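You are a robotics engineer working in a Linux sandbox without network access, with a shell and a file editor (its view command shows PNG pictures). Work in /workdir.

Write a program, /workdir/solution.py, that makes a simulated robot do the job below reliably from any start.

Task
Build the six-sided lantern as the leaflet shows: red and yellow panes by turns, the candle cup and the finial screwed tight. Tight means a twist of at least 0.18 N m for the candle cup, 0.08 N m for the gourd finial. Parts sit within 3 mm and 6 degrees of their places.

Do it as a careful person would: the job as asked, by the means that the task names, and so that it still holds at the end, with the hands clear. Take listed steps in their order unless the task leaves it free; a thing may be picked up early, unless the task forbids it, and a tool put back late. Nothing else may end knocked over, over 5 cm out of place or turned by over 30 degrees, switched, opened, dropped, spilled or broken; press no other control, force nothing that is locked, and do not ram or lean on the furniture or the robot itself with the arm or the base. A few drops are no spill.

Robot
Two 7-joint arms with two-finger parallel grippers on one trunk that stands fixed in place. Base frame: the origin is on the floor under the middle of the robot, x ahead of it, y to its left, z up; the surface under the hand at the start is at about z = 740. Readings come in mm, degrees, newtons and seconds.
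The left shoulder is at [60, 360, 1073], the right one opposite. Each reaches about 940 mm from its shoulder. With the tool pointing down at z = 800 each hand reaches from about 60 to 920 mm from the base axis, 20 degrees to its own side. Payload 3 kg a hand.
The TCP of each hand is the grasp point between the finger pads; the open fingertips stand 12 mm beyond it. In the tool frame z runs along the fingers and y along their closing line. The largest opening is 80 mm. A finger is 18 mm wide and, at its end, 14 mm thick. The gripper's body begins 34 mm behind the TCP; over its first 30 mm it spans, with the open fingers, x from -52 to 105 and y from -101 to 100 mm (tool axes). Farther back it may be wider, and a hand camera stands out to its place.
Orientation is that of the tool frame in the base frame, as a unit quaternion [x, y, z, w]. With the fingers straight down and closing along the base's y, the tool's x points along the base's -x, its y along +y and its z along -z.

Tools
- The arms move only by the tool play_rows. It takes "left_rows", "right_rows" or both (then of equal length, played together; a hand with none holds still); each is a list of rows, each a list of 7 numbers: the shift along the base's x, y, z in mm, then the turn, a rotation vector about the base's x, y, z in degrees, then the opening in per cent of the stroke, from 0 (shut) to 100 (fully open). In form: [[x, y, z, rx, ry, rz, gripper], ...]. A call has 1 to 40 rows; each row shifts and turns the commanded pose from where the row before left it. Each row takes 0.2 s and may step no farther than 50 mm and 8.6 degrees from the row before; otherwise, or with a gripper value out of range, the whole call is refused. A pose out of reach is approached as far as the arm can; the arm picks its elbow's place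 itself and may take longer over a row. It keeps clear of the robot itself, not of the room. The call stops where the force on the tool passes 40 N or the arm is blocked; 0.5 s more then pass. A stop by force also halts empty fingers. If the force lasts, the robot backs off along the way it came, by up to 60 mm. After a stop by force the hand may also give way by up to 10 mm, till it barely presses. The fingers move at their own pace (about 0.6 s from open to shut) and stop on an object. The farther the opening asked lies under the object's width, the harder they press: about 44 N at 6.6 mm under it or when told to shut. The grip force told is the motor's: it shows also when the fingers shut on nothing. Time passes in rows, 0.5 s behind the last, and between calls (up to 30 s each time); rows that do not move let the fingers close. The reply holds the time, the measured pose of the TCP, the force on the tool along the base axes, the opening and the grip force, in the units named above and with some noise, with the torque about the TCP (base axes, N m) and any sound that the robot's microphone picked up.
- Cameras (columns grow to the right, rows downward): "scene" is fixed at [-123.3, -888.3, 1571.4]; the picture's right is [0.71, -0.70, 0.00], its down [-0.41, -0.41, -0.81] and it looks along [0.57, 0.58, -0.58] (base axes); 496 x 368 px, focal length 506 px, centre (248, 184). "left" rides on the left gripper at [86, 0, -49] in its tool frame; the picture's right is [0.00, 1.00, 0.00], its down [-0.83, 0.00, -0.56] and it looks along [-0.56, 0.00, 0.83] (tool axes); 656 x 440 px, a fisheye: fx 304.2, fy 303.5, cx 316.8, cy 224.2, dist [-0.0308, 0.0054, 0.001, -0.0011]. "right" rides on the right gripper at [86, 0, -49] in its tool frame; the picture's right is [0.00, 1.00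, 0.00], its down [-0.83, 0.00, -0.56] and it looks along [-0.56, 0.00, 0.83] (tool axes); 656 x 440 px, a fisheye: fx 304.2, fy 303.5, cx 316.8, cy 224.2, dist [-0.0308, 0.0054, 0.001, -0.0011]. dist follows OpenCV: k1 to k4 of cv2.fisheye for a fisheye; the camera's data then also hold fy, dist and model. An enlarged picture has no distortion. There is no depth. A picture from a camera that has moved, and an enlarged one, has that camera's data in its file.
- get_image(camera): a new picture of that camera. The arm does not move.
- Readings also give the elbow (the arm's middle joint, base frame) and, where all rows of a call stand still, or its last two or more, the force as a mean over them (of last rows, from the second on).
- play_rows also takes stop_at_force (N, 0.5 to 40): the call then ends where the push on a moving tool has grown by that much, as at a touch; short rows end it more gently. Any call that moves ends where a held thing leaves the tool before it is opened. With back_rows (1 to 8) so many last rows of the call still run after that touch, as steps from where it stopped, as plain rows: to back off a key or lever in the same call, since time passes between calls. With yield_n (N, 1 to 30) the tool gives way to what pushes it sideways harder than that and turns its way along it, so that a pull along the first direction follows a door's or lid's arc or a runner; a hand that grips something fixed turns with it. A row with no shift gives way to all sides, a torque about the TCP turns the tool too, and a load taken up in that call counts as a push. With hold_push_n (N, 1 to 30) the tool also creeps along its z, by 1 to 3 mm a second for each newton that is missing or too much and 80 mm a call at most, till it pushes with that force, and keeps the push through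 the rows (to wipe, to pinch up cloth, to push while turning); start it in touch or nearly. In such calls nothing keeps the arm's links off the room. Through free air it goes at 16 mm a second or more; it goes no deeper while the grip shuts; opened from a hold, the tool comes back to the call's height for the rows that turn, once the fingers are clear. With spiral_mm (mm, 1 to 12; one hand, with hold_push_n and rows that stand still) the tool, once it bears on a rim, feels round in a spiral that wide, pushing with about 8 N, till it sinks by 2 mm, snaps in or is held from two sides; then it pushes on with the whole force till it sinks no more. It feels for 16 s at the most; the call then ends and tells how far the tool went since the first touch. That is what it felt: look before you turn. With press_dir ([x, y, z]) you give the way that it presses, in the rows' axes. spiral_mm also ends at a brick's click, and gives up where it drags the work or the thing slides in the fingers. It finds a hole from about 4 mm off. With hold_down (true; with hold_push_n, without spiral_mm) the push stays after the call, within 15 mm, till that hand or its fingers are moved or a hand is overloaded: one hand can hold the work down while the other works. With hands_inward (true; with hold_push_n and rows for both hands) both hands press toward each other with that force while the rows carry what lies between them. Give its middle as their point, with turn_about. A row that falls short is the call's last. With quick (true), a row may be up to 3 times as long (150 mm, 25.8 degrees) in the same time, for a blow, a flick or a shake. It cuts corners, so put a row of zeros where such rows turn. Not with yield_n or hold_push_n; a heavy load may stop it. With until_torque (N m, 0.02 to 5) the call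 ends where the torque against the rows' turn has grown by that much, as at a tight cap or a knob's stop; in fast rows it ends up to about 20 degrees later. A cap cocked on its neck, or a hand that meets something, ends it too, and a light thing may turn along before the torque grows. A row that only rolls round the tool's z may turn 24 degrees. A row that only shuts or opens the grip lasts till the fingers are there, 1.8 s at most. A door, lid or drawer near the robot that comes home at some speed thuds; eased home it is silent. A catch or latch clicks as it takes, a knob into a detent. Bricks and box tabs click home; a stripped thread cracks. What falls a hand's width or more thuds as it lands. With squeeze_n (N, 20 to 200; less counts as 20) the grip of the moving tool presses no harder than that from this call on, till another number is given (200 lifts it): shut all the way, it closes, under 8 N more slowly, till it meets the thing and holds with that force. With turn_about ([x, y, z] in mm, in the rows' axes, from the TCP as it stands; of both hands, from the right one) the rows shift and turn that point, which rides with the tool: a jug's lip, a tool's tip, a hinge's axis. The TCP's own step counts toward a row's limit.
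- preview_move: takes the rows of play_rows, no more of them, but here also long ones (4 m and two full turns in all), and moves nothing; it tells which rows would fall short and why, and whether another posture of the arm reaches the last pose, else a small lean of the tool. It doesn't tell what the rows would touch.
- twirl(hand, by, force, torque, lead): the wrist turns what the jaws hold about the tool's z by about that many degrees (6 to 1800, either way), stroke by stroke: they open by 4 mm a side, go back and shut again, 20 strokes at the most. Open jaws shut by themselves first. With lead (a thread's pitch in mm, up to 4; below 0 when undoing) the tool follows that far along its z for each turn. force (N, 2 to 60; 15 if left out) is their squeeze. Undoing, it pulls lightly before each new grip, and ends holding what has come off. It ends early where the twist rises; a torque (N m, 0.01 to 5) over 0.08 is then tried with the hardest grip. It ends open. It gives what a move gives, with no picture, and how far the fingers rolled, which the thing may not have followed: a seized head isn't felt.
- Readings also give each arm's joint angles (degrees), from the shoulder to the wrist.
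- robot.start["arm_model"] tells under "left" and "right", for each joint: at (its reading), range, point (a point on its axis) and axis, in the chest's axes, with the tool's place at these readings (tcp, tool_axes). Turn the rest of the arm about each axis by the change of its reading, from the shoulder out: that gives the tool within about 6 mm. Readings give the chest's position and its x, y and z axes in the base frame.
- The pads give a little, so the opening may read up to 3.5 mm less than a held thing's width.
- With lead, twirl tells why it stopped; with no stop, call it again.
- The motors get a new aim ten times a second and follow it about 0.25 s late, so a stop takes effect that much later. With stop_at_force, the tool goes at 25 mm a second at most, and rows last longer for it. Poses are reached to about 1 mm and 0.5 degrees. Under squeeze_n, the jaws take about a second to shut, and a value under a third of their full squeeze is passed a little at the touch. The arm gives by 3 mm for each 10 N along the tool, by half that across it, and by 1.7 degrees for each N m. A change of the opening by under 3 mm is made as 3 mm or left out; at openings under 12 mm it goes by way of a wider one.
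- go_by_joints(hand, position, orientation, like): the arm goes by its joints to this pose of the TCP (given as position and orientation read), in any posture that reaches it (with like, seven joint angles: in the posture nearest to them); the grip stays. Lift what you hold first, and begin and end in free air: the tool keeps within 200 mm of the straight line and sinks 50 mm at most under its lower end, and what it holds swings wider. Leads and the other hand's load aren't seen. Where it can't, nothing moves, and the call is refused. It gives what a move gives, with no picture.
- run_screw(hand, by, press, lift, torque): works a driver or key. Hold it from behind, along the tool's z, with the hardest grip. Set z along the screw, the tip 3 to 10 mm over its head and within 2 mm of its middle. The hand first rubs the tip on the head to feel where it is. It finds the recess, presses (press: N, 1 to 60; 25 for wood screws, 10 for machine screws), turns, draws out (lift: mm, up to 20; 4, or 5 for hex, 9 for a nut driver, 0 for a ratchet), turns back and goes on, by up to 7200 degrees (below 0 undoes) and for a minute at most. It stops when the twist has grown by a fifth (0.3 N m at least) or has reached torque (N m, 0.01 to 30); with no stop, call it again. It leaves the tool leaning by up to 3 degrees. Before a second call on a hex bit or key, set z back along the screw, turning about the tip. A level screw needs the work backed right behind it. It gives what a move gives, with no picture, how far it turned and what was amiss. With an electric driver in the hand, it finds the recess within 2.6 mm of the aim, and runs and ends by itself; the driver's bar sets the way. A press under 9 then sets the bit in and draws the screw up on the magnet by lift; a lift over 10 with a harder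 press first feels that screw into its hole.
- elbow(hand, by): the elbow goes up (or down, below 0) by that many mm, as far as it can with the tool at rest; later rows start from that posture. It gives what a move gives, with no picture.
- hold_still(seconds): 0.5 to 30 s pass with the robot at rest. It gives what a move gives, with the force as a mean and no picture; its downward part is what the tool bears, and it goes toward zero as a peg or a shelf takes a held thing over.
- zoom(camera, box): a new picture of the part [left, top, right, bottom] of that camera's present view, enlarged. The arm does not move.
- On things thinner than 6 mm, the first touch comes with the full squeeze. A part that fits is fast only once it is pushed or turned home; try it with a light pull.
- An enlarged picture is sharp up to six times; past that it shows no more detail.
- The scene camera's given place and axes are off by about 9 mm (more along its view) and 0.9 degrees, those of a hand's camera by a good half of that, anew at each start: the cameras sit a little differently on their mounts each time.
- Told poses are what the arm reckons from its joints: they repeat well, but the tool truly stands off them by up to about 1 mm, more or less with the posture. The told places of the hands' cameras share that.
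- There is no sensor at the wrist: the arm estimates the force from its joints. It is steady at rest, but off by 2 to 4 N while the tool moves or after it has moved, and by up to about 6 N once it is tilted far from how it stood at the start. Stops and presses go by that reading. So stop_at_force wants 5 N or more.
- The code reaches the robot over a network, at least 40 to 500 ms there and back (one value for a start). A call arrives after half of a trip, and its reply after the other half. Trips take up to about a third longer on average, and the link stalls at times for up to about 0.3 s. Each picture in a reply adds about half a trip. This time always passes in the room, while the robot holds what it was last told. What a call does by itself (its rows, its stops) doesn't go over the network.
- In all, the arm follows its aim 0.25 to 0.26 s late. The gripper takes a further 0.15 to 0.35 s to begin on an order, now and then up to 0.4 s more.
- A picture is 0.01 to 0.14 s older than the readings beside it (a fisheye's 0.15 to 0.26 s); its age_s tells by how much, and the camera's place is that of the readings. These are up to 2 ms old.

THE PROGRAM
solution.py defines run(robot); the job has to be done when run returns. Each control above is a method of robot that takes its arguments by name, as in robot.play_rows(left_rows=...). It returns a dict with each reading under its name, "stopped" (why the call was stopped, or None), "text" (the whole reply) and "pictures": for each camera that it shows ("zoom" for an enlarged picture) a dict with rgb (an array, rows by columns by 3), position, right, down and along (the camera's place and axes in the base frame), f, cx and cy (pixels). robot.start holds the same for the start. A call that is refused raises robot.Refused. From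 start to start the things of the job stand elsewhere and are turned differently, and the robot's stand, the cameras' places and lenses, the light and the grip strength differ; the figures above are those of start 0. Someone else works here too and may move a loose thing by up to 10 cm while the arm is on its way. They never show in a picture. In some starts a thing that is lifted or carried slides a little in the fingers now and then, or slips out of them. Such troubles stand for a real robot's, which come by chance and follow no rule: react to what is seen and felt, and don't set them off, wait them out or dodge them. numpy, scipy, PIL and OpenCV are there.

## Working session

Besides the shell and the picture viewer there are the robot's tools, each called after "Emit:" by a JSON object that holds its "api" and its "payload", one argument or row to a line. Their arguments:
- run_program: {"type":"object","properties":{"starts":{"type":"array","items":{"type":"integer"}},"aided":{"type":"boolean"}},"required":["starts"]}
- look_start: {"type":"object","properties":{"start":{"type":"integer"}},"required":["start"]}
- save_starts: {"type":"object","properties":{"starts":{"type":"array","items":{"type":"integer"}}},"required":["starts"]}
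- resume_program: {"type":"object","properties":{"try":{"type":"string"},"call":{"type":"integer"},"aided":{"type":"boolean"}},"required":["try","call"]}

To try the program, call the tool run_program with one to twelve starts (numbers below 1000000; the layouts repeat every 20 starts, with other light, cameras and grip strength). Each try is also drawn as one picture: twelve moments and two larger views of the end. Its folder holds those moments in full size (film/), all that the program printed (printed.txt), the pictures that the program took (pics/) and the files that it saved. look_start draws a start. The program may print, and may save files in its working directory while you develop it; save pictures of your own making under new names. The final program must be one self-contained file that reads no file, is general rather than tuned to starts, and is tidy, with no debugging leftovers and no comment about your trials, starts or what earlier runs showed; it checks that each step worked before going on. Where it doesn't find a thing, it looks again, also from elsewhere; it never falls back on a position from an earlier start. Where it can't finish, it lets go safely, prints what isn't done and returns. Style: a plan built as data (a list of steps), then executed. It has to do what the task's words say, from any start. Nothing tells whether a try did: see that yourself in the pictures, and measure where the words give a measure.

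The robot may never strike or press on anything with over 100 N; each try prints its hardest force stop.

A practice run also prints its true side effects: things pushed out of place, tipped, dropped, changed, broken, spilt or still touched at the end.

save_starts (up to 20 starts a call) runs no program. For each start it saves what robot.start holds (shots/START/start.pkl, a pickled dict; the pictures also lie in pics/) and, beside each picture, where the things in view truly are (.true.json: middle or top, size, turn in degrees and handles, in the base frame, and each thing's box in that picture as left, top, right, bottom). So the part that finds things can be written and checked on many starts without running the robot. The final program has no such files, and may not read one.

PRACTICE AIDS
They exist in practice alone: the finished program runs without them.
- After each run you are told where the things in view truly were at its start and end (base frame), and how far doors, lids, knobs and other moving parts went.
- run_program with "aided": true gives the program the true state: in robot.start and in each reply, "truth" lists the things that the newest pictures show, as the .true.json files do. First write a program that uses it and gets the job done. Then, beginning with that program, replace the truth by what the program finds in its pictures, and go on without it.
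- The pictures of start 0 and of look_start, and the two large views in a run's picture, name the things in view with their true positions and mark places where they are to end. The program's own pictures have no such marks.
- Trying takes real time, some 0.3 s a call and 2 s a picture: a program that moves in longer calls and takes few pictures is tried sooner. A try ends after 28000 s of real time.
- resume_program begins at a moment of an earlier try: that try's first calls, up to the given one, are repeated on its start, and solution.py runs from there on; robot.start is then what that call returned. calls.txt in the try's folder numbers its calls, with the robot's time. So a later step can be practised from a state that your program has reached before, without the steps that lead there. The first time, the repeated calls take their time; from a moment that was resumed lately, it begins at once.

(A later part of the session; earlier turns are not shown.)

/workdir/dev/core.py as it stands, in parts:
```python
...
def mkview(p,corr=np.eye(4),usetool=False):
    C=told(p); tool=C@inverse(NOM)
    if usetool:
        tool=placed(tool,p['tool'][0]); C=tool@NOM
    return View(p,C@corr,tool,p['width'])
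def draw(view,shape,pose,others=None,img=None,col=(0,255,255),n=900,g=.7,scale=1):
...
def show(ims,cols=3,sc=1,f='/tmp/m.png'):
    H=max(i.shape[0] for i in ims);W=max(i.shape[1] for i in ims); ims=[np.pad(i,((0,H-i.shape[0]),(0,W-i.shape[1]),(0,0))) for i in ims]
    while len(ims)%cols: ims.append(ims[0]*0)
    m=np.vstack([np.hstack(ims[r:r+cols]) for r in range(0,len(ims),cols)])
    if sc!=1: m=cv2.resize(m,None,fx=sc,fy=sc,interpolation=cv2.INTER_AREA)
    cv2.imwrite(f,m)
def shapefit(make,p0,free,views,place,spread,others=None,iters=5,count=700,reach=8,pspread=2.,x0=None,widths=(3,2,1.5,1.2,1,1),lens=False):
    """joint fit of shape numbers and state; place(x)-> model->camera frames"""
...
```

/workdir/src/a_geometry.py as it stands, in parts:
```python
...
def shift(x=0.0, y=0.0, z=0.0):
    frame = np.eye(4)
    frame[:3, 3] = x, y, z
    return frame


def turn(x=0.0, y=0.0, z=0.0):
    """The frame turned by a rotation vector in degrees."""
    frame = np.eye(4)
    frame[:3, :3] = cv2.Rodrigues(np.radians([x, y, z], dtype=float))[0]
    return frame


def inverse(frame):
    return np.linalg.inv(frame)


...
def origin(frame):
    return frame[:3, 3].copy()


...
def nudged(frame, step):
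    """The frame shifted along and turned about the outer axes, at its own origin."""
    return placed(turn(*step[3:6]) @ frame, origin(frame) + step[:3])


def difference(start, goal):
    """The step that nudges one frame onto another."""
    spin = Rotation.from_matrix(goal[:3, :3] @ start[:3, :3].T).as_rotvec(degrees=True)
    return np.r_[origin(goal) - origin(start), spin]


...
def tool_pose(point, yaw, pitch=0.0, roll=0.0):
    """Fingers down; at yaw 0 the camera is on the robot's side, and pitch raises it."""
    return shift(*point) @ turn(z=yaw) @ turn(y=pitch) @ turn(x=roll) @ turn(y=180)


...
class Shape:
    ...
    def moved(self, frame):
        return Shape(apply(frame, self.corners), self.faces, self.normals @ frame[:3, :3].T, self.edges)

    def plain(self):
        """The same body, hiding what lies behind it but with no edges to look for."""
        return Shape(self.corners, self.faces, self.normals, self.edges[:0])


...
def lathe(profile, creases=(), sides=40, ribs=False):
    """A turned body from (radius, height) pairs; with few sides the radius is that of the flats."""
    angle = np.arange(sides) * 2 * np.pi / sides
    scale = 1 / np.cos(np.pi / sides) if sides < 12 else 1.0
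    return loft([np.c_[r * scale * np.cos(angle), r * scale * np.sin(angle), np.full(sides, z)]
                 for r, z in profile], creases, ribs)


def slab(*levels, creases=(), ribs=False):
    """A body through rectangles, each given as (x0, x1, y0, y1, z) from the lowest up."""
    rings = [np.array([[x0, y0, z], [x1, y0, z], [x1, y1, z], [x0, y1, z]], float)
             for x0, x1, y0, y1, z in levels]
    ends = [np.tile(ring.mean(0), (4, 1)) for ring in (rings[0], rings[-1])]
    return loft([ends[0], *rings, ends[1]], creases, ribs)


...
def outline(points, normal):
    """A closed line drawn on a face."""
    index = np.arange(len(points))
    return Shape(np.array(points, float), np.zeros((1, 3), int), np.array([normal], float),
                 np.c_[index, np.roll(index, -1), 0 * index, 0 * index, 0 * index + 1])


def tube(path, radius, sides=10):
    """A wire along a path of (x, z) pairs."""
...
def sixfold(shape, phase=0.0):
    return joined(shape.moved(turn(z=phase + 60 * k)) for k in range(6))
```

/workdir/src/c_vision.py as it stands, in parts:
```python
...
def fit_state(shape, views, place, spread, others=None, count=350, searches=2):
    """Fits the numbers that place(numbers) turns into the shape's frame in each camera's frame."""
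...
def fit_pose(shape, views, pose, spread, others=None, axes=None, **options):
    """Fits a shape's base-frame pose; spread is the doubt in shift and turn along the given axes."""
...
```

View /tmp/m.png

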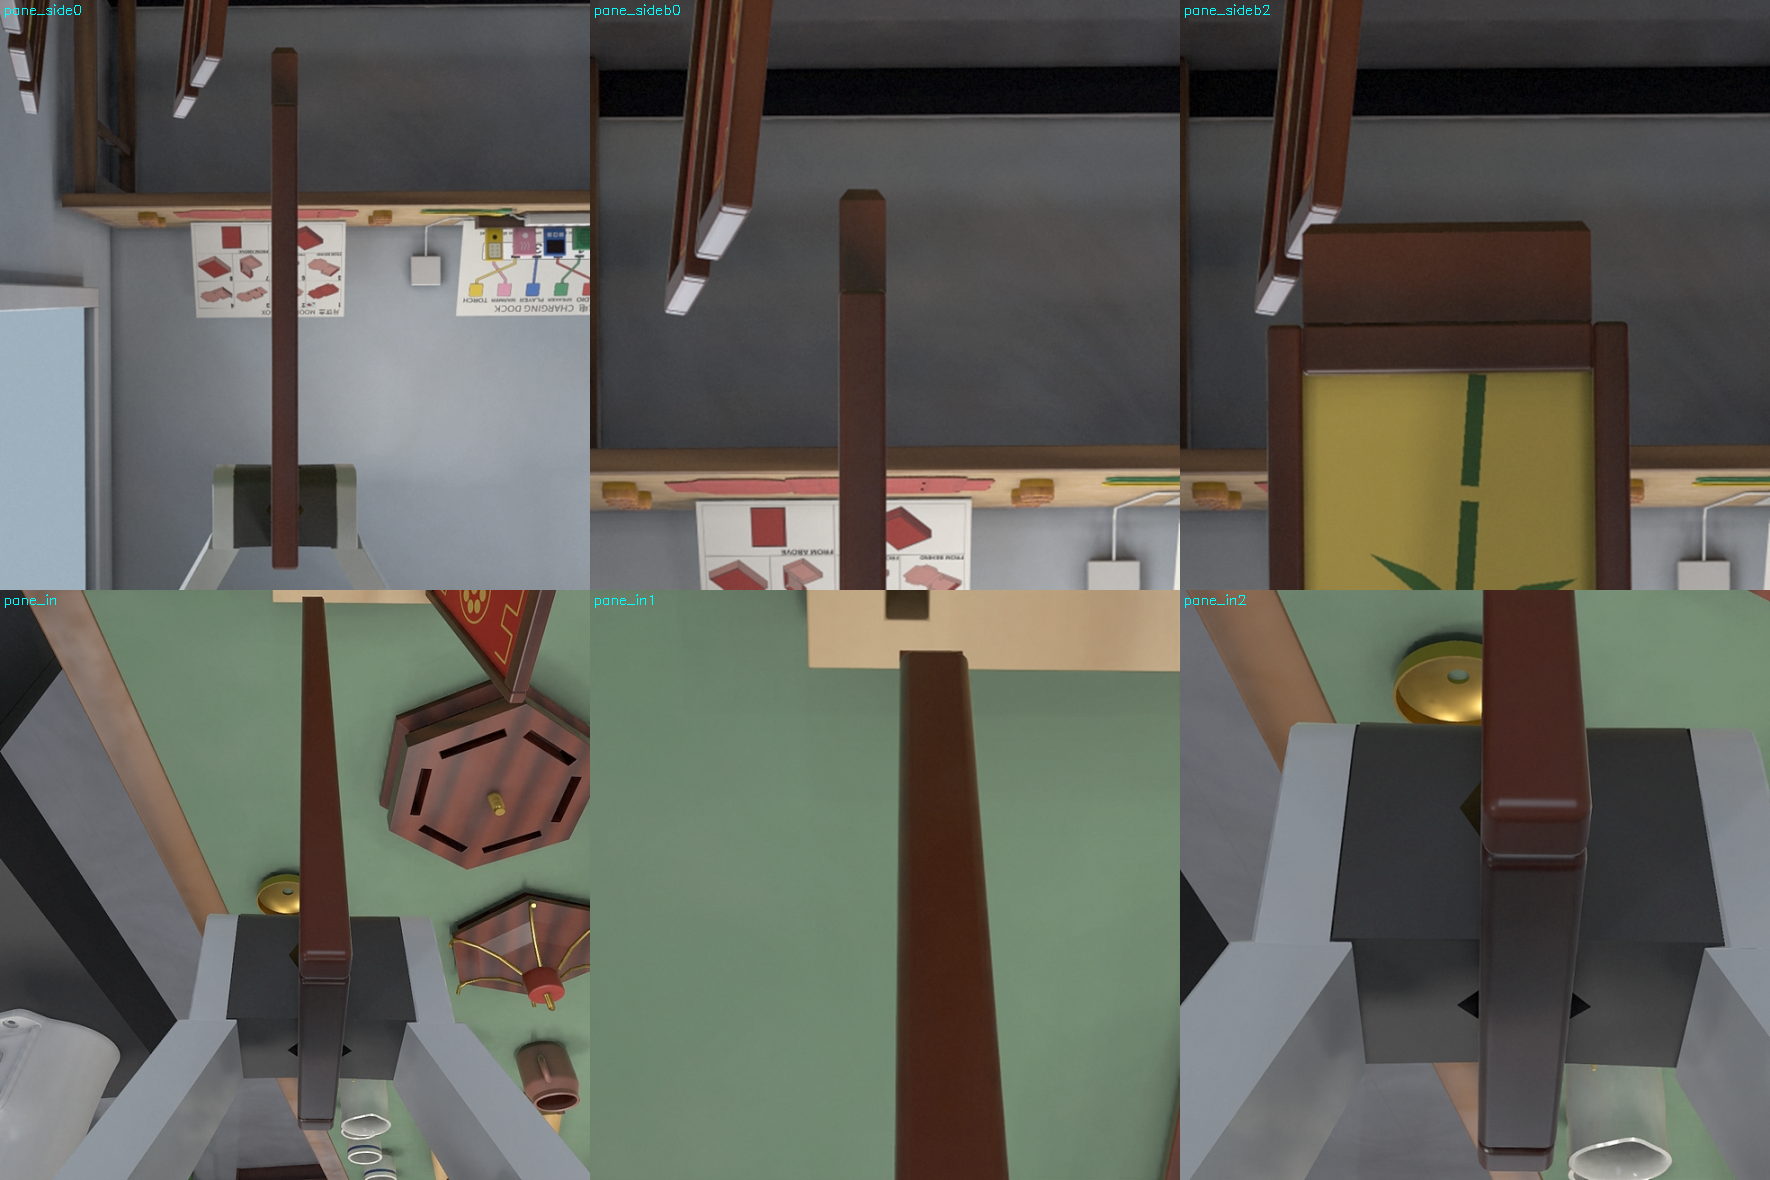

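```bash
cd /workdir; cat > src/b_models.py <<'E'

def base_shape(h=32., a=62.35, sa=47.6, sl=20.3, sw=3.3, st=46., sr=4., fa=65.8, low=19., f1=5., f2=12., wa=56.):
    slot = outline([(-sl, sa - sw, h), (sl, sa - sw, h), (sl, sa + sw, h), (-sl, sa + sw, h)], UP)
    return (lathe([(0, 0), (fa, 0), (fa, f1), (wa, f2), (wa, low), (a, low), (a, h), (0, h)], (6,), 6) + sixfold(slot)
            + lathe([(sr, h), (sr, st - 1), (sr - 1, st), (0, st)], (), 20))

def pan_shape(r0=20., r1=26., z1=5., h=12., ri=24.4, zi=5.5, rf=19., zf=2., rh=4.6):
    return lathe([(rh, zf), (rh, 0), (r0, 0), (r1, z1), (r1, h), (ri, h), (ri, zi), (rf, zf), (rh, zf), (rh, 0)], (1, 3, 4, 5, 6, 8))

def cup_shape(rb=4.3, r0=11., z0=3., r1=8., z1=6., z2=11., r=14.5, z3=16., h=34., rc=12.6, ri=11.4, zc=33., zf=18.):
    return lathe([(0, 12), (rb, 12), (rb, 0), (r0, 0), (r0, z0), (r1, z1), (r1, z2), (r, z3), (r, h), (rc, h), (ri, zc), (ri, zf), (0, zf)], (2, 3, 4, 7, 8, 10))

def candle_shape(r=11., h=52., r0=10., f0=2., f1=4., zf=57., f2=.8, top=70.):
    return lathe([(0, 0), (r0, 0), (r, 1), (r, h), (f0, h), (f1, zf), (f2, top), (0, top)], (3,))

def finial_shape(rb=3.3, r0=10., r1=13., z1=3.5, r2=13.5, z2=13., r3=9., z3=20., r4=5.5, z4=22., r5=7.6, z5=26., r6=8., z6=30., r7=.5, top=38.):
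    return lathe([(0, 9), (rb, 9), (rb, 0), (r0, 0), (r1, z1), (r2, z2), (r3, z3), (r4, z4), (r5, z5), (r6, z6), (r7, top), (0, top)], (2, 3))

def roof_shape(sa=58., e0=10., ea=65.8, e1=15., a1=48., z1=21., a2=30., z2=29., a3=12., z3=41., kr=15., kt=54., st=64., sr=3.,
               ci=54., ii=51., cz=4., iz=10., rr=1.8, x0=17., y0=40., x1=35., y1=30., x2=55., y2=22., x3=76., y3=17., x4=82., y4=19., x5=85., y5=25.):
    rib = tube([(x0, y0), (x1, y1), (x2, y2), (x3, y3), (x4, y4), (x5, y5)], rr)
    return (lathe([(0, iz), (ii, iz), (ii, cz), (ci, 0), (sa, 0), (sa, e0), (ea, e0), (ea, e1), (a1, z1), (a2, z2), (a3, z3), (0, z3)], (1, 2, 3, 4, 7), 6)
            + lathe([(0, 36), (kr, 36), (kr, kt - .7), (kr - .7, kt), (sr, kt), (sr, st - .7), (sr - .7, st), (0, st)], (), 32) + sixfold(rib))

def pane_shape(w=25., t=3., tw=20., sh=14., h=119., p0=20.5, p1=112.5, pw=20., c=1., pt=1.):
    window = outline([(-pw, -t, p0), (pw, -t, p0), (pw, -t, p1), (-pw, -t, p1)], (0, -1, 0))
    return (slab((c - tw, tw - c, c - t, t - c, 0), (-tw, tw, -t, t, 1.3), (-tw, tw, -t, t, sh))
            + slab((-w, w, -t, t, sh), (-w, w, -t, t, h), creases=(2,), ribs=True) + window + window.moved(turn(z=180)))

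def holder_shape(l=102., w=50., h=20.):
    return box(-l, l, -w, w, 0, h)

def hand_shape(opening):
    inner = opening / 2
    finger = slab((-13, 13, inner + 4, inner + 27, -36), (-10, 10, inner - 0.5, inner + 15, -7),
                  (-10, 10, inner - 0.5, inner + 15, 12.5))
    return (finger + finger.moved(turn(z=180)) + box(-22, 22, -101, 101, -70, -35)).plain()

E
cat > dev/meas.py <<'E'
exec(open('/workdir/dev/core.py').read())
import inspect
def defaults(f): return {k:v.default for k,v in inspect.signature(f).parameters.items()}
L=pickle.load(open('runs/006_start18/log.pkl','rb')); D={p['name']:p for p in L}
B0=shift(543,-24,740)@turn(z=75)
names=[f'baseR{i}' for i in range(7)]+[f'baseL{i}' for i in range(7)]
V=[mkview(D[n],usetool=True) for n in names]
def place(x):
    B=nudged(B0,x[:6]); return [inverse(v.camera@nudged(np.eye(4),x[6:12] if i<7 else x[12:18]))@B for i,v in enumerate(V)]
sp=[3,3,.01,.01,.01,1]+[3,3,3,.7,.7,.7]*2
x0=np.zeros(18)
for k in (0,1):
    f=fit_state(base_shape(),V[7*k:7*k+7],lambda x:place(np.r_[x[:6],x[6:],x[6:]])[7*k:7*k+7],sp[:12],searches=4); x0[6+6*k:12+6*k]=f.state[6:]; x0[:6]=f.state[:6]
p,x=shapefit(base_shape,defaults(base_shape),[],V,place,sp,x0=x0,widths=(4,3,2,2,2))
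CORR={'right':nudged(np.eye(4),x[6:12]),'left':nudged(np.eye(4),x[12:])}
mv=lambda n: mkview(D[n],CORR[D[n]['hand']],True)
def multi(make,names,pose,spread,free,p=None,per=.3,searches=3,**k):
    p={**defaults(make),**(p or {})}; Vs=[mv(n) for n in names]
    f=fit_pose(make(**p),Vs,pose,spread,searches=searches); P=f.pose
    def place(x): return [inverse(v.camera)@nudged(nudged(P,x[:6]),np.r_[x[6+3*i:9+3*i],0,0,0]) for i,v in enumerate(Vs)]
    p,x=shapefit(make,p,free,Vs,place,list(spread)+[per]*3*len(Vs),**k)
    print(origin(nudged(P,x[:6])),x[6:])
    return p,[draw(v,make(**p),v.camera@F) for v,F in zip(Vs,place(x))],nudged(P,x[:6])
E
cat > /tmp/a.py <<'E'
exec(open('/workdir/dev/meas.py').read())
print(x)
p,x2=shapefit(base_shape,defaults(base_shape),['h','a','sa','sl','sw','st','sr','fa','f1'],V,place,sp,x0=x,widths=(4,3,2,2,2)); print(x2)
ims=[]
p,i,_=multi(pan_shape,[f'pan{i}' for i in range(4)],shift(381,-131,740),[2,2,.3,0,0,0],['r1','z1','h','ri','zi','zf','rh'],reach=14,widths=(6,4,3,2,1.5)); ims+=i[::3]
p,i,_=multi(cup_shape,[f'cup{i}' for i in range(4)],shift(413,-241,740),[2,2,.3,0,0,0],['r0','z0','r','z3','h','ri','zc'],reach=14,widths=(6,4,3,2,1.5)); ims+=i[::3]
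p,i,_=multi(candle_shape,[f'candle{i}' for i in range(4)],shift(403,-328,740),[2,2,.3,0,0,0],['r','h','f0','f1','zf','f2','top'],reach=14,widths=(6,4,3,2,1.5)); ims+=i[::3]
show(ims)
E
python3 /tmp/a.py
```

```text
support 0.82 rms 1.06 {}
[-0.356  0.078 -0.002 -0.005 -0.008 -0.353  4.261  0.071  1.6    0.872 -0.203  0.541 -2.81  -1.194 10.82   0.029 -0.248 -0.408]
support 0.86 rms 0.96 {'h': (32.11, 0.06), 'a': (63.12, 0.09), 'sa': (48.2, 0.07), 'sl': (20.51, 0.05), 'sw': (3.41, 0.02), 'st': (46.0, 0.24), 'sr': (3.79, 0.08), 'fa': (66.01, 0.11), 'f1': (6.47, 0.3)}
[-0.406 -0.003 -0.004 -0.003 -0.009 -0.378  4.287 -0.743 -0.499  0.644 -0.221  0.545 -2.575 -1.952  8.276 -0.159 -0.316 -0.409]
support 0.85 rms 0.63 {'r1': (25.86, 0.03), 'z1': (4.95, 0.04), 'h': (11.95, 0.04), 'ri': (24.57, 0.03), 'zi': (5.24, 0.04), 'zf': (1.96, 0.05), 'rh': (4.52, 0.02)}
[ 381.089 -131.536  740.398] [ 0.049  0.145  0.155 -0.271 -0.338 -0.174  0.327 -0.411 -0.007 -0.109  0.611  0.115]
support 0.87 rms 0.46 {'r0': (11.01, 0.02), 'z0': (3.0, 0.04), 'r': (14.48, 0.02), 'z3': (16.01, 0.04), 'h': (34.09, 0.05), 'ri': (11.22, 0.02), 'zc': (33.08, 0.05)}
[ 413.395 -241.014  740.494] [ 0.236  0.127  0.149 -0.695 -0.061  0.229  0.339 -0.375  0.222  0.109  0.307 -0.337]
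support 0.72 rms 0.69 {'r': (10.9, 0.01), 'h': (51.71, 0.07), 'f0': (2.44, 0.05), 'f1': (4.39, 0.02), 'zf': (57.53, 0.11), 'f2': (1.17, 0.05), 'top': (69.29, 0.13)}
[ 403.052 -327.786  740.278] [ 0.438  0.553 -0.553 -0.686 -0.466  0.215  0.24  -0.167 -0.302  0.005  0.075  0.575]
```

View /tmp/m.png

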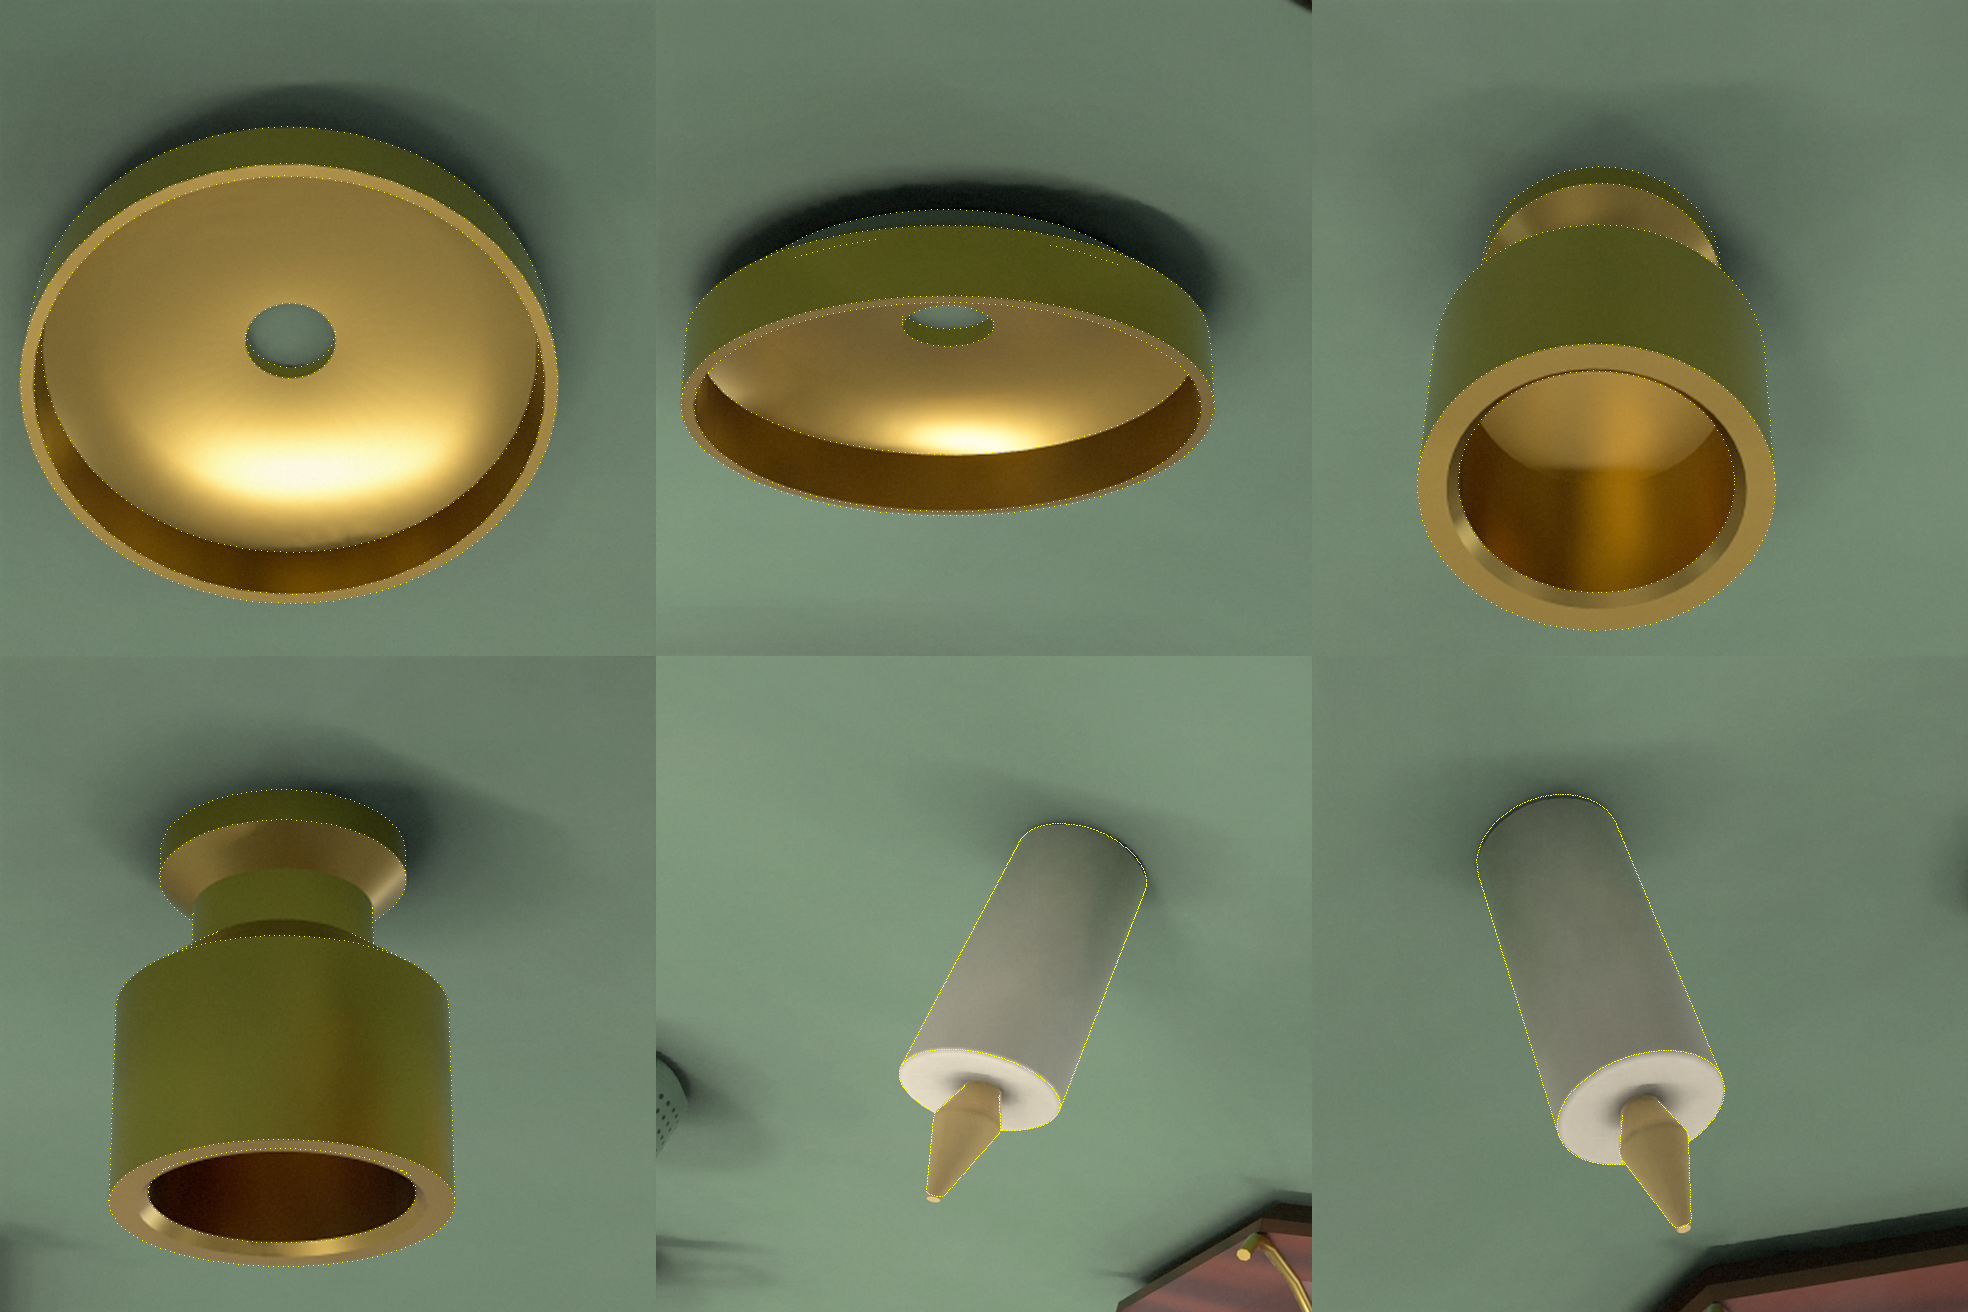

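```bash
cd /workdir; cat > /tmp/b.py <<'E'
exec(open('/workdir/dev/core.py').read())
def mount(x): return nudged(np.eye(4),x[:6])@np.diag([1+x[6]/100,1+x[6]/100,1,1])
for run,B0 in [('004_start10',shift(627,46,740)@turn(z=-90)),('006_start18',shift(543,-24,740)@turn(z=75))]:
  L=pickle.load(open(f'runs/{run}/log.pkl','rb')); D={p['name']:p for p in L}
  for h in 'RL':
    V=[mkview(D[f'base{h}{i}'],usetool=True) for i in range(7)]
    def place(x):
        B=nudged(B0,x[:6]); return [inverse(v.camera@mount(x[6:13]))@nudged(B,np.r_[x[13+3*i:16+3*i],0,0,0]) for i,v in enumerate(V)]
    for lens,zs in ((0,.01),(2,.01),(2,3)):
        sp=[3,3,zs,.01,.01,1]+[4,4,6,.7,.7,.7,lens]
        f=fit_state(base_shape(),V,place,sp+[0]*21,searches=4)
        p,x=shapefit(base_shape,{},[],V,place,sp+[.25]*21,x0=f.state,widths=(4,3,2,1.5,1.2,1.2)); print(run,h,x[:13],x[13:].std())
E
python3 /tmp/b.py
```

```text
support 0.84 rms 0.57 {}
004_start10 R [ 0.379  0.847  0.     0.003  0.006 -0.458 -1.225  1.937 -2.141  0.229  0.305 -0.687  0.   ] 0.140812834542845
support 0.84 rms 0.56 {}
004_start10 R [ 0.422  0.844  0.     0.002  0.005 -0.445 -1.316  1.854 -0.747  0.213  0.329 -0.699  0.655] 0.1845779535633974
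support 0.84 rms 0.56 {}
004_start10 R [ 0.421  0.847  0.102  0.002  0.005 -0.447 -1.307  1.921 -0.837  0.216  0.327 -0.697  0.653] 0.18439702553953044
support 0.83 rms 0.61 {}
004_start10 L [ 0.061  0.029 -0.    -0.001  0.005 -0.629  3.582 -2.357  2.351 -0.254 -0.056  0.656  0.   ] 0.10658217087650264
support 0.83 rms 0.61 {}
004_start10 L [ 0.065  0.126 -0.    -0.002  0.004 -0.596  3.513 -2.311  4.86  -0.231 -0.028  0.625  1.06 ] 0.1323489186752564
support 0.83 rms 0.60 {}
004_start10 L [ 0.075  0.158 -0.843 -0.001  0.005 -0.603  3.558 -2.817  5.773 -0.237 -0.034  0.633  1.152] 0.10759695162071505
support 0.83 rms 0.55 {}
006_start18 R [-0.205 -0.445 -0.    -0.004  0.003 -0.044  2.475 -0.379  1.803  0.771  0.186  0.35   0.   ] 0.15384827752087685
support 0.84 rms 0.56 {}
006_start18 R [-0.179 -0.438 -0.    -0.004  0.003 -0.046  2.508 -0.342  2.696  0.788  0.177  0.354  0.449] 0.17906210944388376
support 0.84 rms 0.56 {}
006_start18 R [-0.176 -0.443 -0.126 -0.004  0.003 -0.044  2.495 -0.411  2.802  0.788  0.18   0.352  0.451] 0.17778506228234997
support 0.84 rms 0.57 {}
006_start18 L [-0.405  0.492 -0.     0.002 -0.    -0.102 -2.818  0.553 10.544  0.432 -0.197 -0.636  0.   ] 0.15879415993193657
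support 0.84 rms 0.57 {}
006_start18 L [-0.397  0.565 -0.     0.002 -0.001 -0.117 -2.713  0.497 12.086  0.432 -0.214 -0.621  0.64 ] 0.1453394934900533
support 0.84 rms 0.56 {}
006_start18 L [-0.376  0.593 -0.72   0.002 -0.001 -0.096 -2.762  0.069 12.905  0.426 -0.199 -0.636  0.733] 0.11878944087471043
```

```bash
cd /workdir; python3 - <<'E'
s=open('dev/meas.py').read()
s=s.replace("""B=nudged(B0,x[:6]); return [inverse(v.camera@nudged(np.eye(4),x[6:12] if i<7 else x[12:18]))@B for i,v in enumerate(V)]""","""B=nudged(B0,x[:6]); return [inverse(v.camera@nudged(np.eye(4),x[6:12] if i<7 else x[12:18]))@B for i,v in enumerate(V)]""")
i=s.index("x0=np.zeros(18)"); j=s.index("CORR=")
s=s[:i]+"x=np.r_[np.zeros(6),2.475,-0.379,1.803,0.771,0.186,0.35,-2.818,0.553,10.544,0.432,-0.197,-0.636]\n"+s[j:]
open('dev/meas.py','w').write(s)
E
cat > /tmp/a.py <<'E'
exec(open('/workdir/dev/meas.py').read())
ims=[]
Vs=[mv(f'fin{i}') for i in range(4)]
best=None
for yaw in range(0,360,30):
    P=shift(349,-237,753.3)@turn(z=yaw)@turn(y=90)@shift(z=-19)
    f=fit_pose(finial_shape(),Vs,P,[3,3,.5,3,3,12],searches=3,count=150)
    if best is None or f.support>best.support: best=f
print(best.pose,best.support)
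p,i,P=multi(finial_shape,[f'fin{i}' for i in range(4)],best.pose,[.5,.5,.5,3,3,3],['rb','r0','r1','z1','r2','z2','r3','z3','r4','z4','r5','z5','r6','z6','r7'],reach=24,widths=(10,8,6,4,3,2,1.5),iters=10,pspread=.5); ims+=i[:3]
print(P)
p,i,P=multi(roof_shape,[f'roof{i}' for i in range(4)],shift(581,-242,740)@turn(z=-87),[2,2,.3,0,0,1],['sa','e0','ea','e1','kr','kt','st','sr','rr','x0','y0','y1','y2','y3','x3','x4','y4','x5','y5'],reach=14,widths=(6,4,3,2,1.5),iters=8,pspread=1); ims+=[i[0],i[1],i[3]]
show(ims)
E
python3 /tmp/a.py
```

```text
[[  -0.007   -0.887    0.461  340.252]
 [  -0.003    0.461    0.887 -253.714]
 [  -1.       0.005   -0.006  753.782]
 [   0.       0.       0.       1.   ]] 0.24718908944386653
support 0.87 rms 0.42 {'rb': (3.32, 0.02), 'r0': (10.95, 0.02), 'r1': (13.43, 0.03), 'z1': (3.01, 0.05), 'r2': (13.41, 0.03), 'z2': (14.02, 0.06), 'r3': (10.96, 0.07), 'z3': (17.96, 0.07), 'r4': (5.97, 0.04), 'z4': (20.92, 0.05), 'r5': (8.48, 0.03), 'z5': (24.98, 0.1), 'r6': (8.46, 0.03), 'z6': (28.95, 0.06), 'r7': (-0.02, 0.06)}
[ 340.348 -253.44   754.364] [-0.102  0.581  0.721  0.147 -0.146  0.067  0.541 -0.187 -0.389 -0.585 -0.132 -0.203]
[[  -0.008   -0.892    0.452  340.348]
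 [   0.003    0.452    0.892 -253.44 ]
 [  -1.       0.009   -0.001  754.364]
 [   0.       0.       0.       1.   ]]
support 0.80 rms 0.76 {'sa': (56.23, 0.28), 'e0': (11.43, 0.22), 'ea': (65.57, 0.08), 'e1': (15.36, 0.2), 'kr': (14.9, 0.09), 'kt': (54.05, 0.24), 'st': (65.97, 0.33), 'sr': (2.89, 0.1), 'rr': (1.06, 0.03), 'x0': (16.81, 0.83), 'y0': (39.65, 0.6), 'y1': (26.95, 0.24), 'y2': (19.02, 0.24), 'y3': (16.72, 0.24), 'x3': (76.9, 0.32), 'x4': (79.62, 0.55), 'y4': (22.04, 0.7), 'x5': (83.82, 0.9), 'y5': (25.8, 0.9)}
[ 580.018 -241.831  737.878] [-0.055  0.039 -0.033  0.158 -0.259 -0.255 -0.077 -0.039  0.065 -0.026  0.261 -0.04 ]
```

View /tmp/m.png

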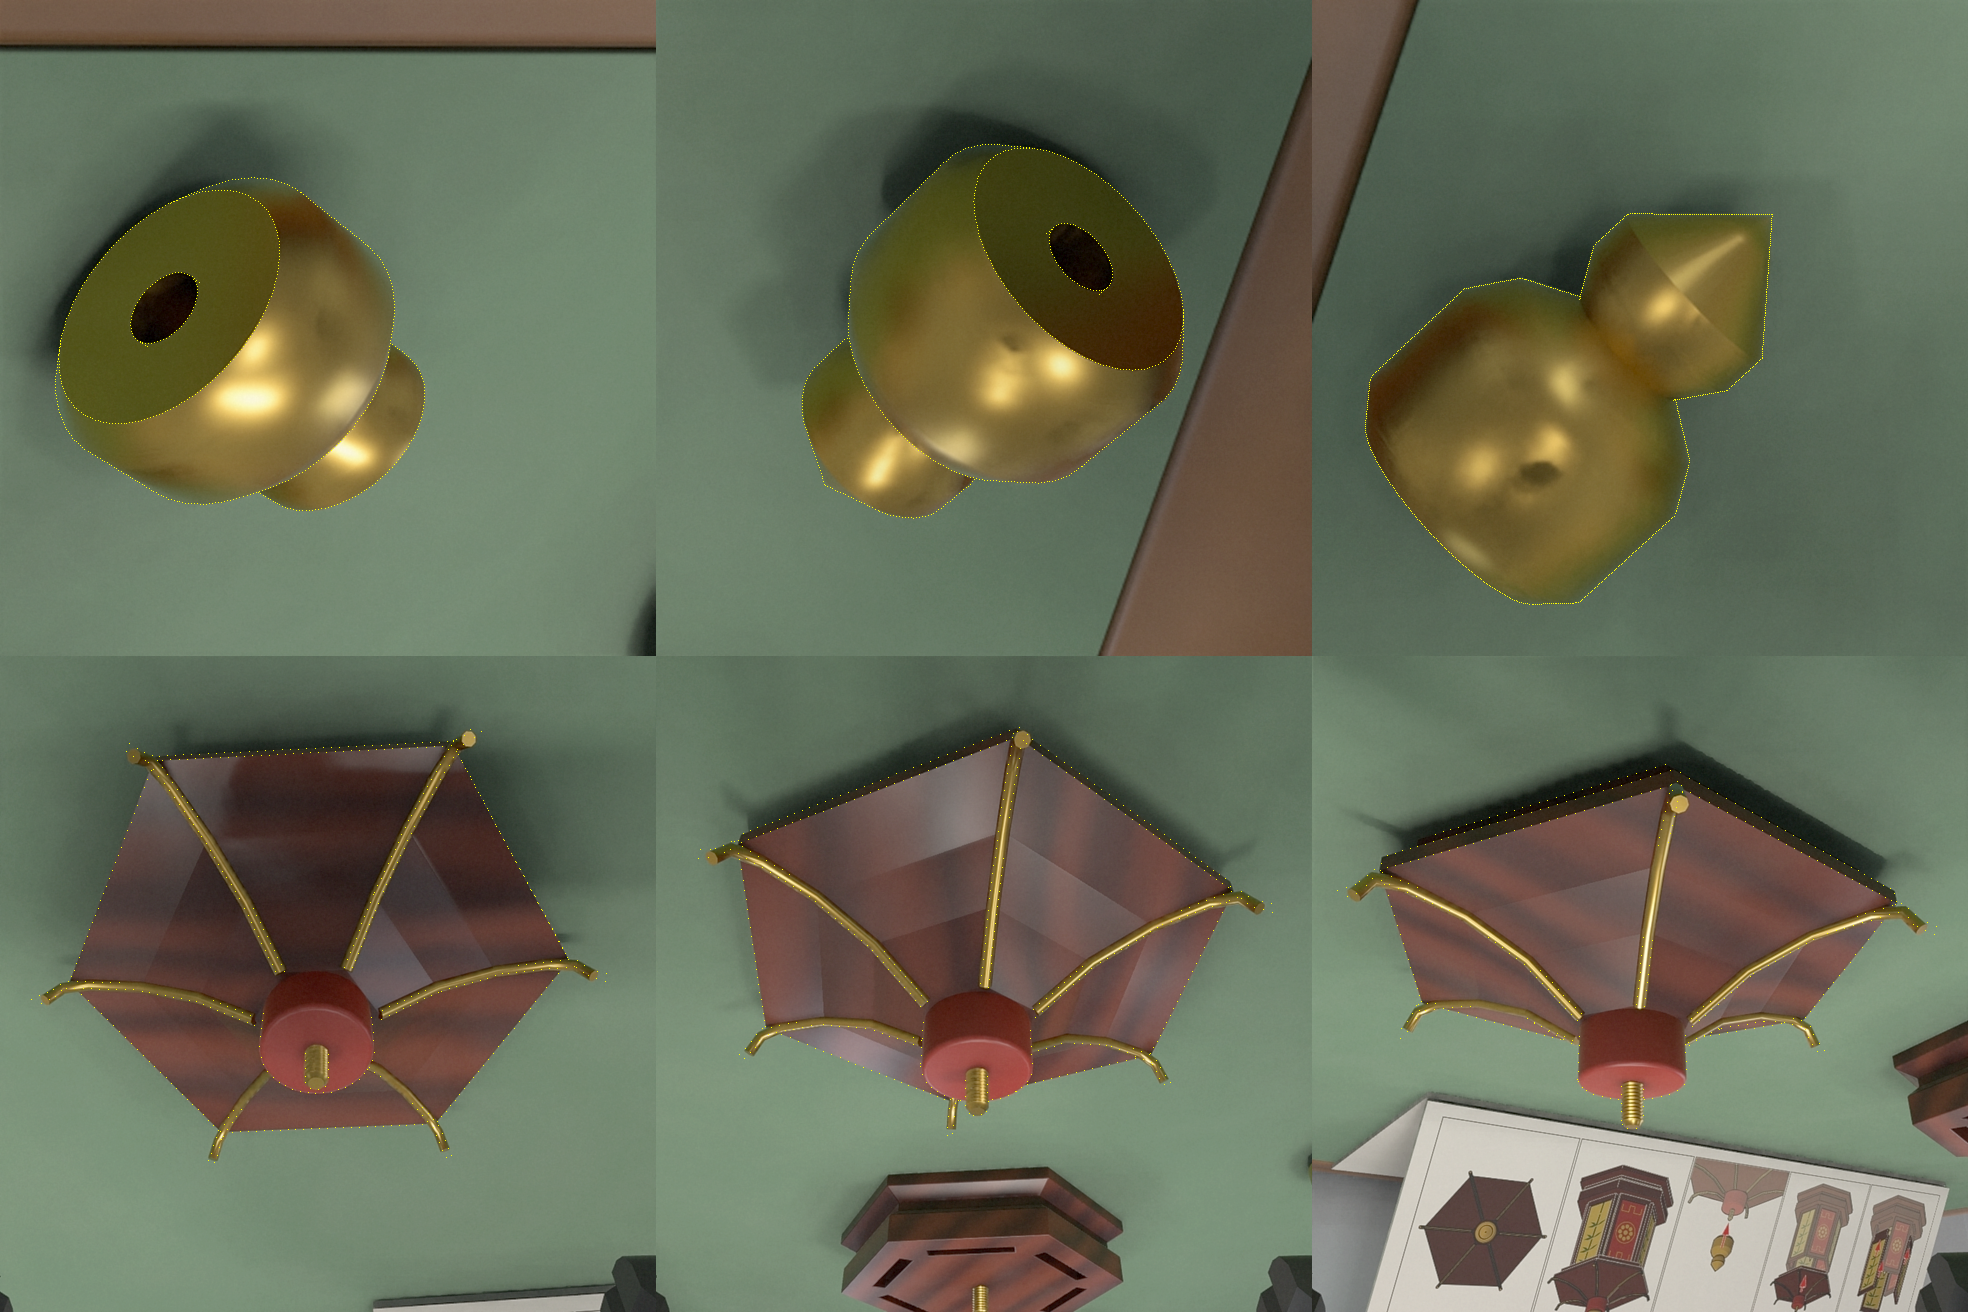

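```bash
cd /workdir; python3 - <<'E'
s=open('src/b_models.py').read()
s=s.replace("rb=3.3, r0=10., r1=13., z1=3.5, r2=13.5, z2=13., r3=9., z3=20., r4=5.5, z4=22., r5=7.6, z5=26., r6=8., z6=30., r7=.5","rb=3.3, r0=11., r1=13.5, z1=3., r2=13.5, z2=14., r3=11., z3=18., r4=6., z4=21., r5=8.5, z5=25., r6=8.5, z6=29., r7=.05")
s=s.replace("e0=10., ea=65.8, e1=15., a1=48., z1=21., a2=30., z2=29., a3=12., z3=41., kr=15., kt=54.","e0=10., ea=65.8, e1=13.5, a1=48., z1=17., a2=30., z2=25., a3=12., z3=38., kr=15., kt=52.")
s=s.replace("rr=1.8, x0=17., y0=40., x1=35., y1=30., x2=55., y2=22., x3=76., y3=17., x4=82., y4=19., x5=85., y5=25.","rr=1.6, x0=17., y0=37.5, x1=35., y1=25., x2=55., y2=17., x3=74., y3=14.5, x4=78., y4=17., x5=81., y5=22.")
s=s.replace("r1=26., z1=5., h=12., ri=24.4, zi=5.5, rf=19., zf=2., rh=4.6","r1=26., z1=5., h=12., ri=24.6, zi=5.3, rf=19., zf=2., rh=4.5").replace("ri=11.4","ri=11.25").replace("f0=2., f1=4., zf=57., f2=.8","f0=2.4, f1=4.4, zf=57.7, f2=1.")
open('src/b_models.py','w').write(s)
E
cat > /tmp/a.py <<'E'
exec(open('/workdir/dev/meas.py').read())
ims=[]
L4=pickle.load(open('runs/004_start10/log.pkl','rb')); D4={p['name']:p for p in L4}
cL=nudged(np.eye(4),np.array([3.582,-2.357,2.351,-0.254,-0.056,0.656]))
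V4=[mkview(D4[n],cL,True) for n in ('roof_side','roof_under','roof_under2')]
inhand=inverse(tool_pose([632,-210,790],0))@shift(632,-210,740)@turn(z=-68)
P4=[tool_pose([500,-40,980],0)@inhand,tool_pose([500,-60,960],0,0,70)@inhand,tool_pose([500,-60,960],0,0,35)@inhand]
P4=[fit_pose(roof_shape(),[v],P,[2,2,2,2,2,2],searches=3).pose for v,P in zip(V4,P4)]
V6=[mv(f'roof{i}') for i in range(4)]; P6=fit_pose(roof_shape(),V6,shift(581,-242,740)@turn(z=-87),[2,2,.1,0,0,1]).pose
Vs=V4+V6; Ps=P4+[P6]*4
place=lambda x:[inverse(v.camera)@nudged(P,x[6*i:6*i+6]) for i,(v,P) in enumerate(zip(Vs,Ps))]
p=defaults(roof_shape)
p,x=shapefit(roof_shape,p,['sa','e0','e1','kr','kt','sr','ci','ii','cz','iz','z1','z2','z3','x0','y0','y1','y2','y3','x4','y4','x5','y5'],Vs,place,[1,1,1,1,1,1]*3+[.3,.3,.3,.1,.1,.2]*4,iters=10,reach=12,widths=(4,3,2,1.5),pspread=.3)
print(x.reshape(-1,6))
ims=[draw(v,roof_shape(**p),v.camera@F,g=.5) for v,F in zip(Vs,place(x))][:3]
H=shift(500,220,740)@turn(z=-102)
p,i,H=multi(holder_shape,[f'holder{i}' for i in range(5)],H,[2,2,.3,0,0,1],['l','w','h'])
Vs=[mv(f'holder{i}') for i in range(5)]
ims2=[draw(v,holder_shape(),H) for v in Vs]
for a in (-72,0,72):
  for c in (-33,33):
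    P=H@shift(a,c,6)@turn(x=-6); f=fit_pose(pane_shape(),Vs,P,[1,1,.5,1,.3,.3],others=holder_shape().moved(H).plain(),axes=H)
    Q=inverse(H)@f.pose; print(origin(Q),difference(np.eye(4),Q)[3:],f.support)
    for v,im in zip(Vs,ims2): draw(v,pane_shape(),f.pose,img=im,n=400,others=holder_shape().moved(H).plain())
show(ims+[ims2[0],ims2[2],ims2[3]])
v=mv('pane_side2'); v2=mv('pane_sideb2'); v3=mv('pane_sideb0')
t=D['pane_side2']['tools']['left']; T=np.eye(4); T[:3,:3]=t[1]; T[:3,3]=t[0]; P=T@turn(y=180)@shift(z=-112)
P=fit_pose(pane_shape(),[v,v2],P,[2,2,2,1,1,1]).pose
shapefit(pane_shape,defaults(pane_shape),['w','tw','sh','p0','p1','pw'],[v,v2],lambda x:[inverse(q.camera)@nudged(P,x) for q in (v,v2)],[1,1,1,.3,1,.3])
E
python3 /tmp/a.py
```

```text
support 0.84 rms 0.58 {'sa': (58.76, 0.06), 'e0': (9.06, 0.07), 'e1': (13.0, 0.06), 'kr': (14.9, 0.06), 'kt': (51.76, 0.14), 'sr': (2.87, 0.1), 'ci': (54.54, 0.07), 'ii': (51.31, 0.07), 'cz': (6.19, 0.13), 'iz': (9.19, 0.14), 'z1': (16.07, 0.19), 'z2': (23.69, 0.18), 'z3': (38.16, 0.2), 'x0': (16.44, 0.26), 'y0': (36.7, 0.2), 'y1': (23.86, 0.11), 'y2': (16.4, 0.11), 'y3': (13.91, 0.12), 'x4': (77.59, 0.19), 'y4': (16.76, 0.23), 'x5': (80.7, 0.19), 'y5': (22.15, 0.27)}
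[[ 0.118  1.726  0.834 -0.209 -0.119  0.007]
 [-0.017 -1.802 -0.216 -0.62   0.023 -0.014]
 [ 0.067 -2.272 -0.385 -0.134 -0.017  0.252]
 [ 0.304  0.076 -0.042  0.03   0.099  0.063]
 [-0.038  0.306 -0.075 -0.049 -0.042 -0.009]
 [-0.191 -0.103 -0.141  0.043 -0.025  0.119]
 [ 0.445  0.633  0.212 -0.019  0.121  0.102]]
support 0.55 rms 0.47 {'l': (101.48, 0.09), 'w': (49.77, 0.05), 'h': (19.74, 0.14)}
[500.161 220.574 740.053] [-0.08  -0.039  0.455 -0.107  0.176 -0.196  0.125  0.061 -0.207 -0.237 -0.059 -0.183  0.295 -0.134  0.039]
[-71.762 -33.562   6.063] [-6.131  0.063 -0.071] 0.6653745462581592
[-71.714  32.629   5.336] [-6.015  0.082  0.004] 0.6411102991636266
[  0.042 -33.443   6.003] [-6.094  0.007 -0.089] 0.7057243509914051
[ 0.232 32.362  5.556] [-6.094 -0.076  0.046] 0.6676786889317335
[ 72.069 -33.39    6.035] [-6.08  -0.201  0.231] 0.6609938759561521
[72.072 32.441  5.803] [-5.997 -0.222  0.208] 0.6729093274762352
support 0.90 rms 0.30 {'w': (25.06, 0.02), 'tw': (20.05, 0.03), 'sh': (14.05, 0.04), 'p0': (20.58, 0.04), 'p1': (112.86, 0.09), 'pw': (20.2, 0.02)}
```

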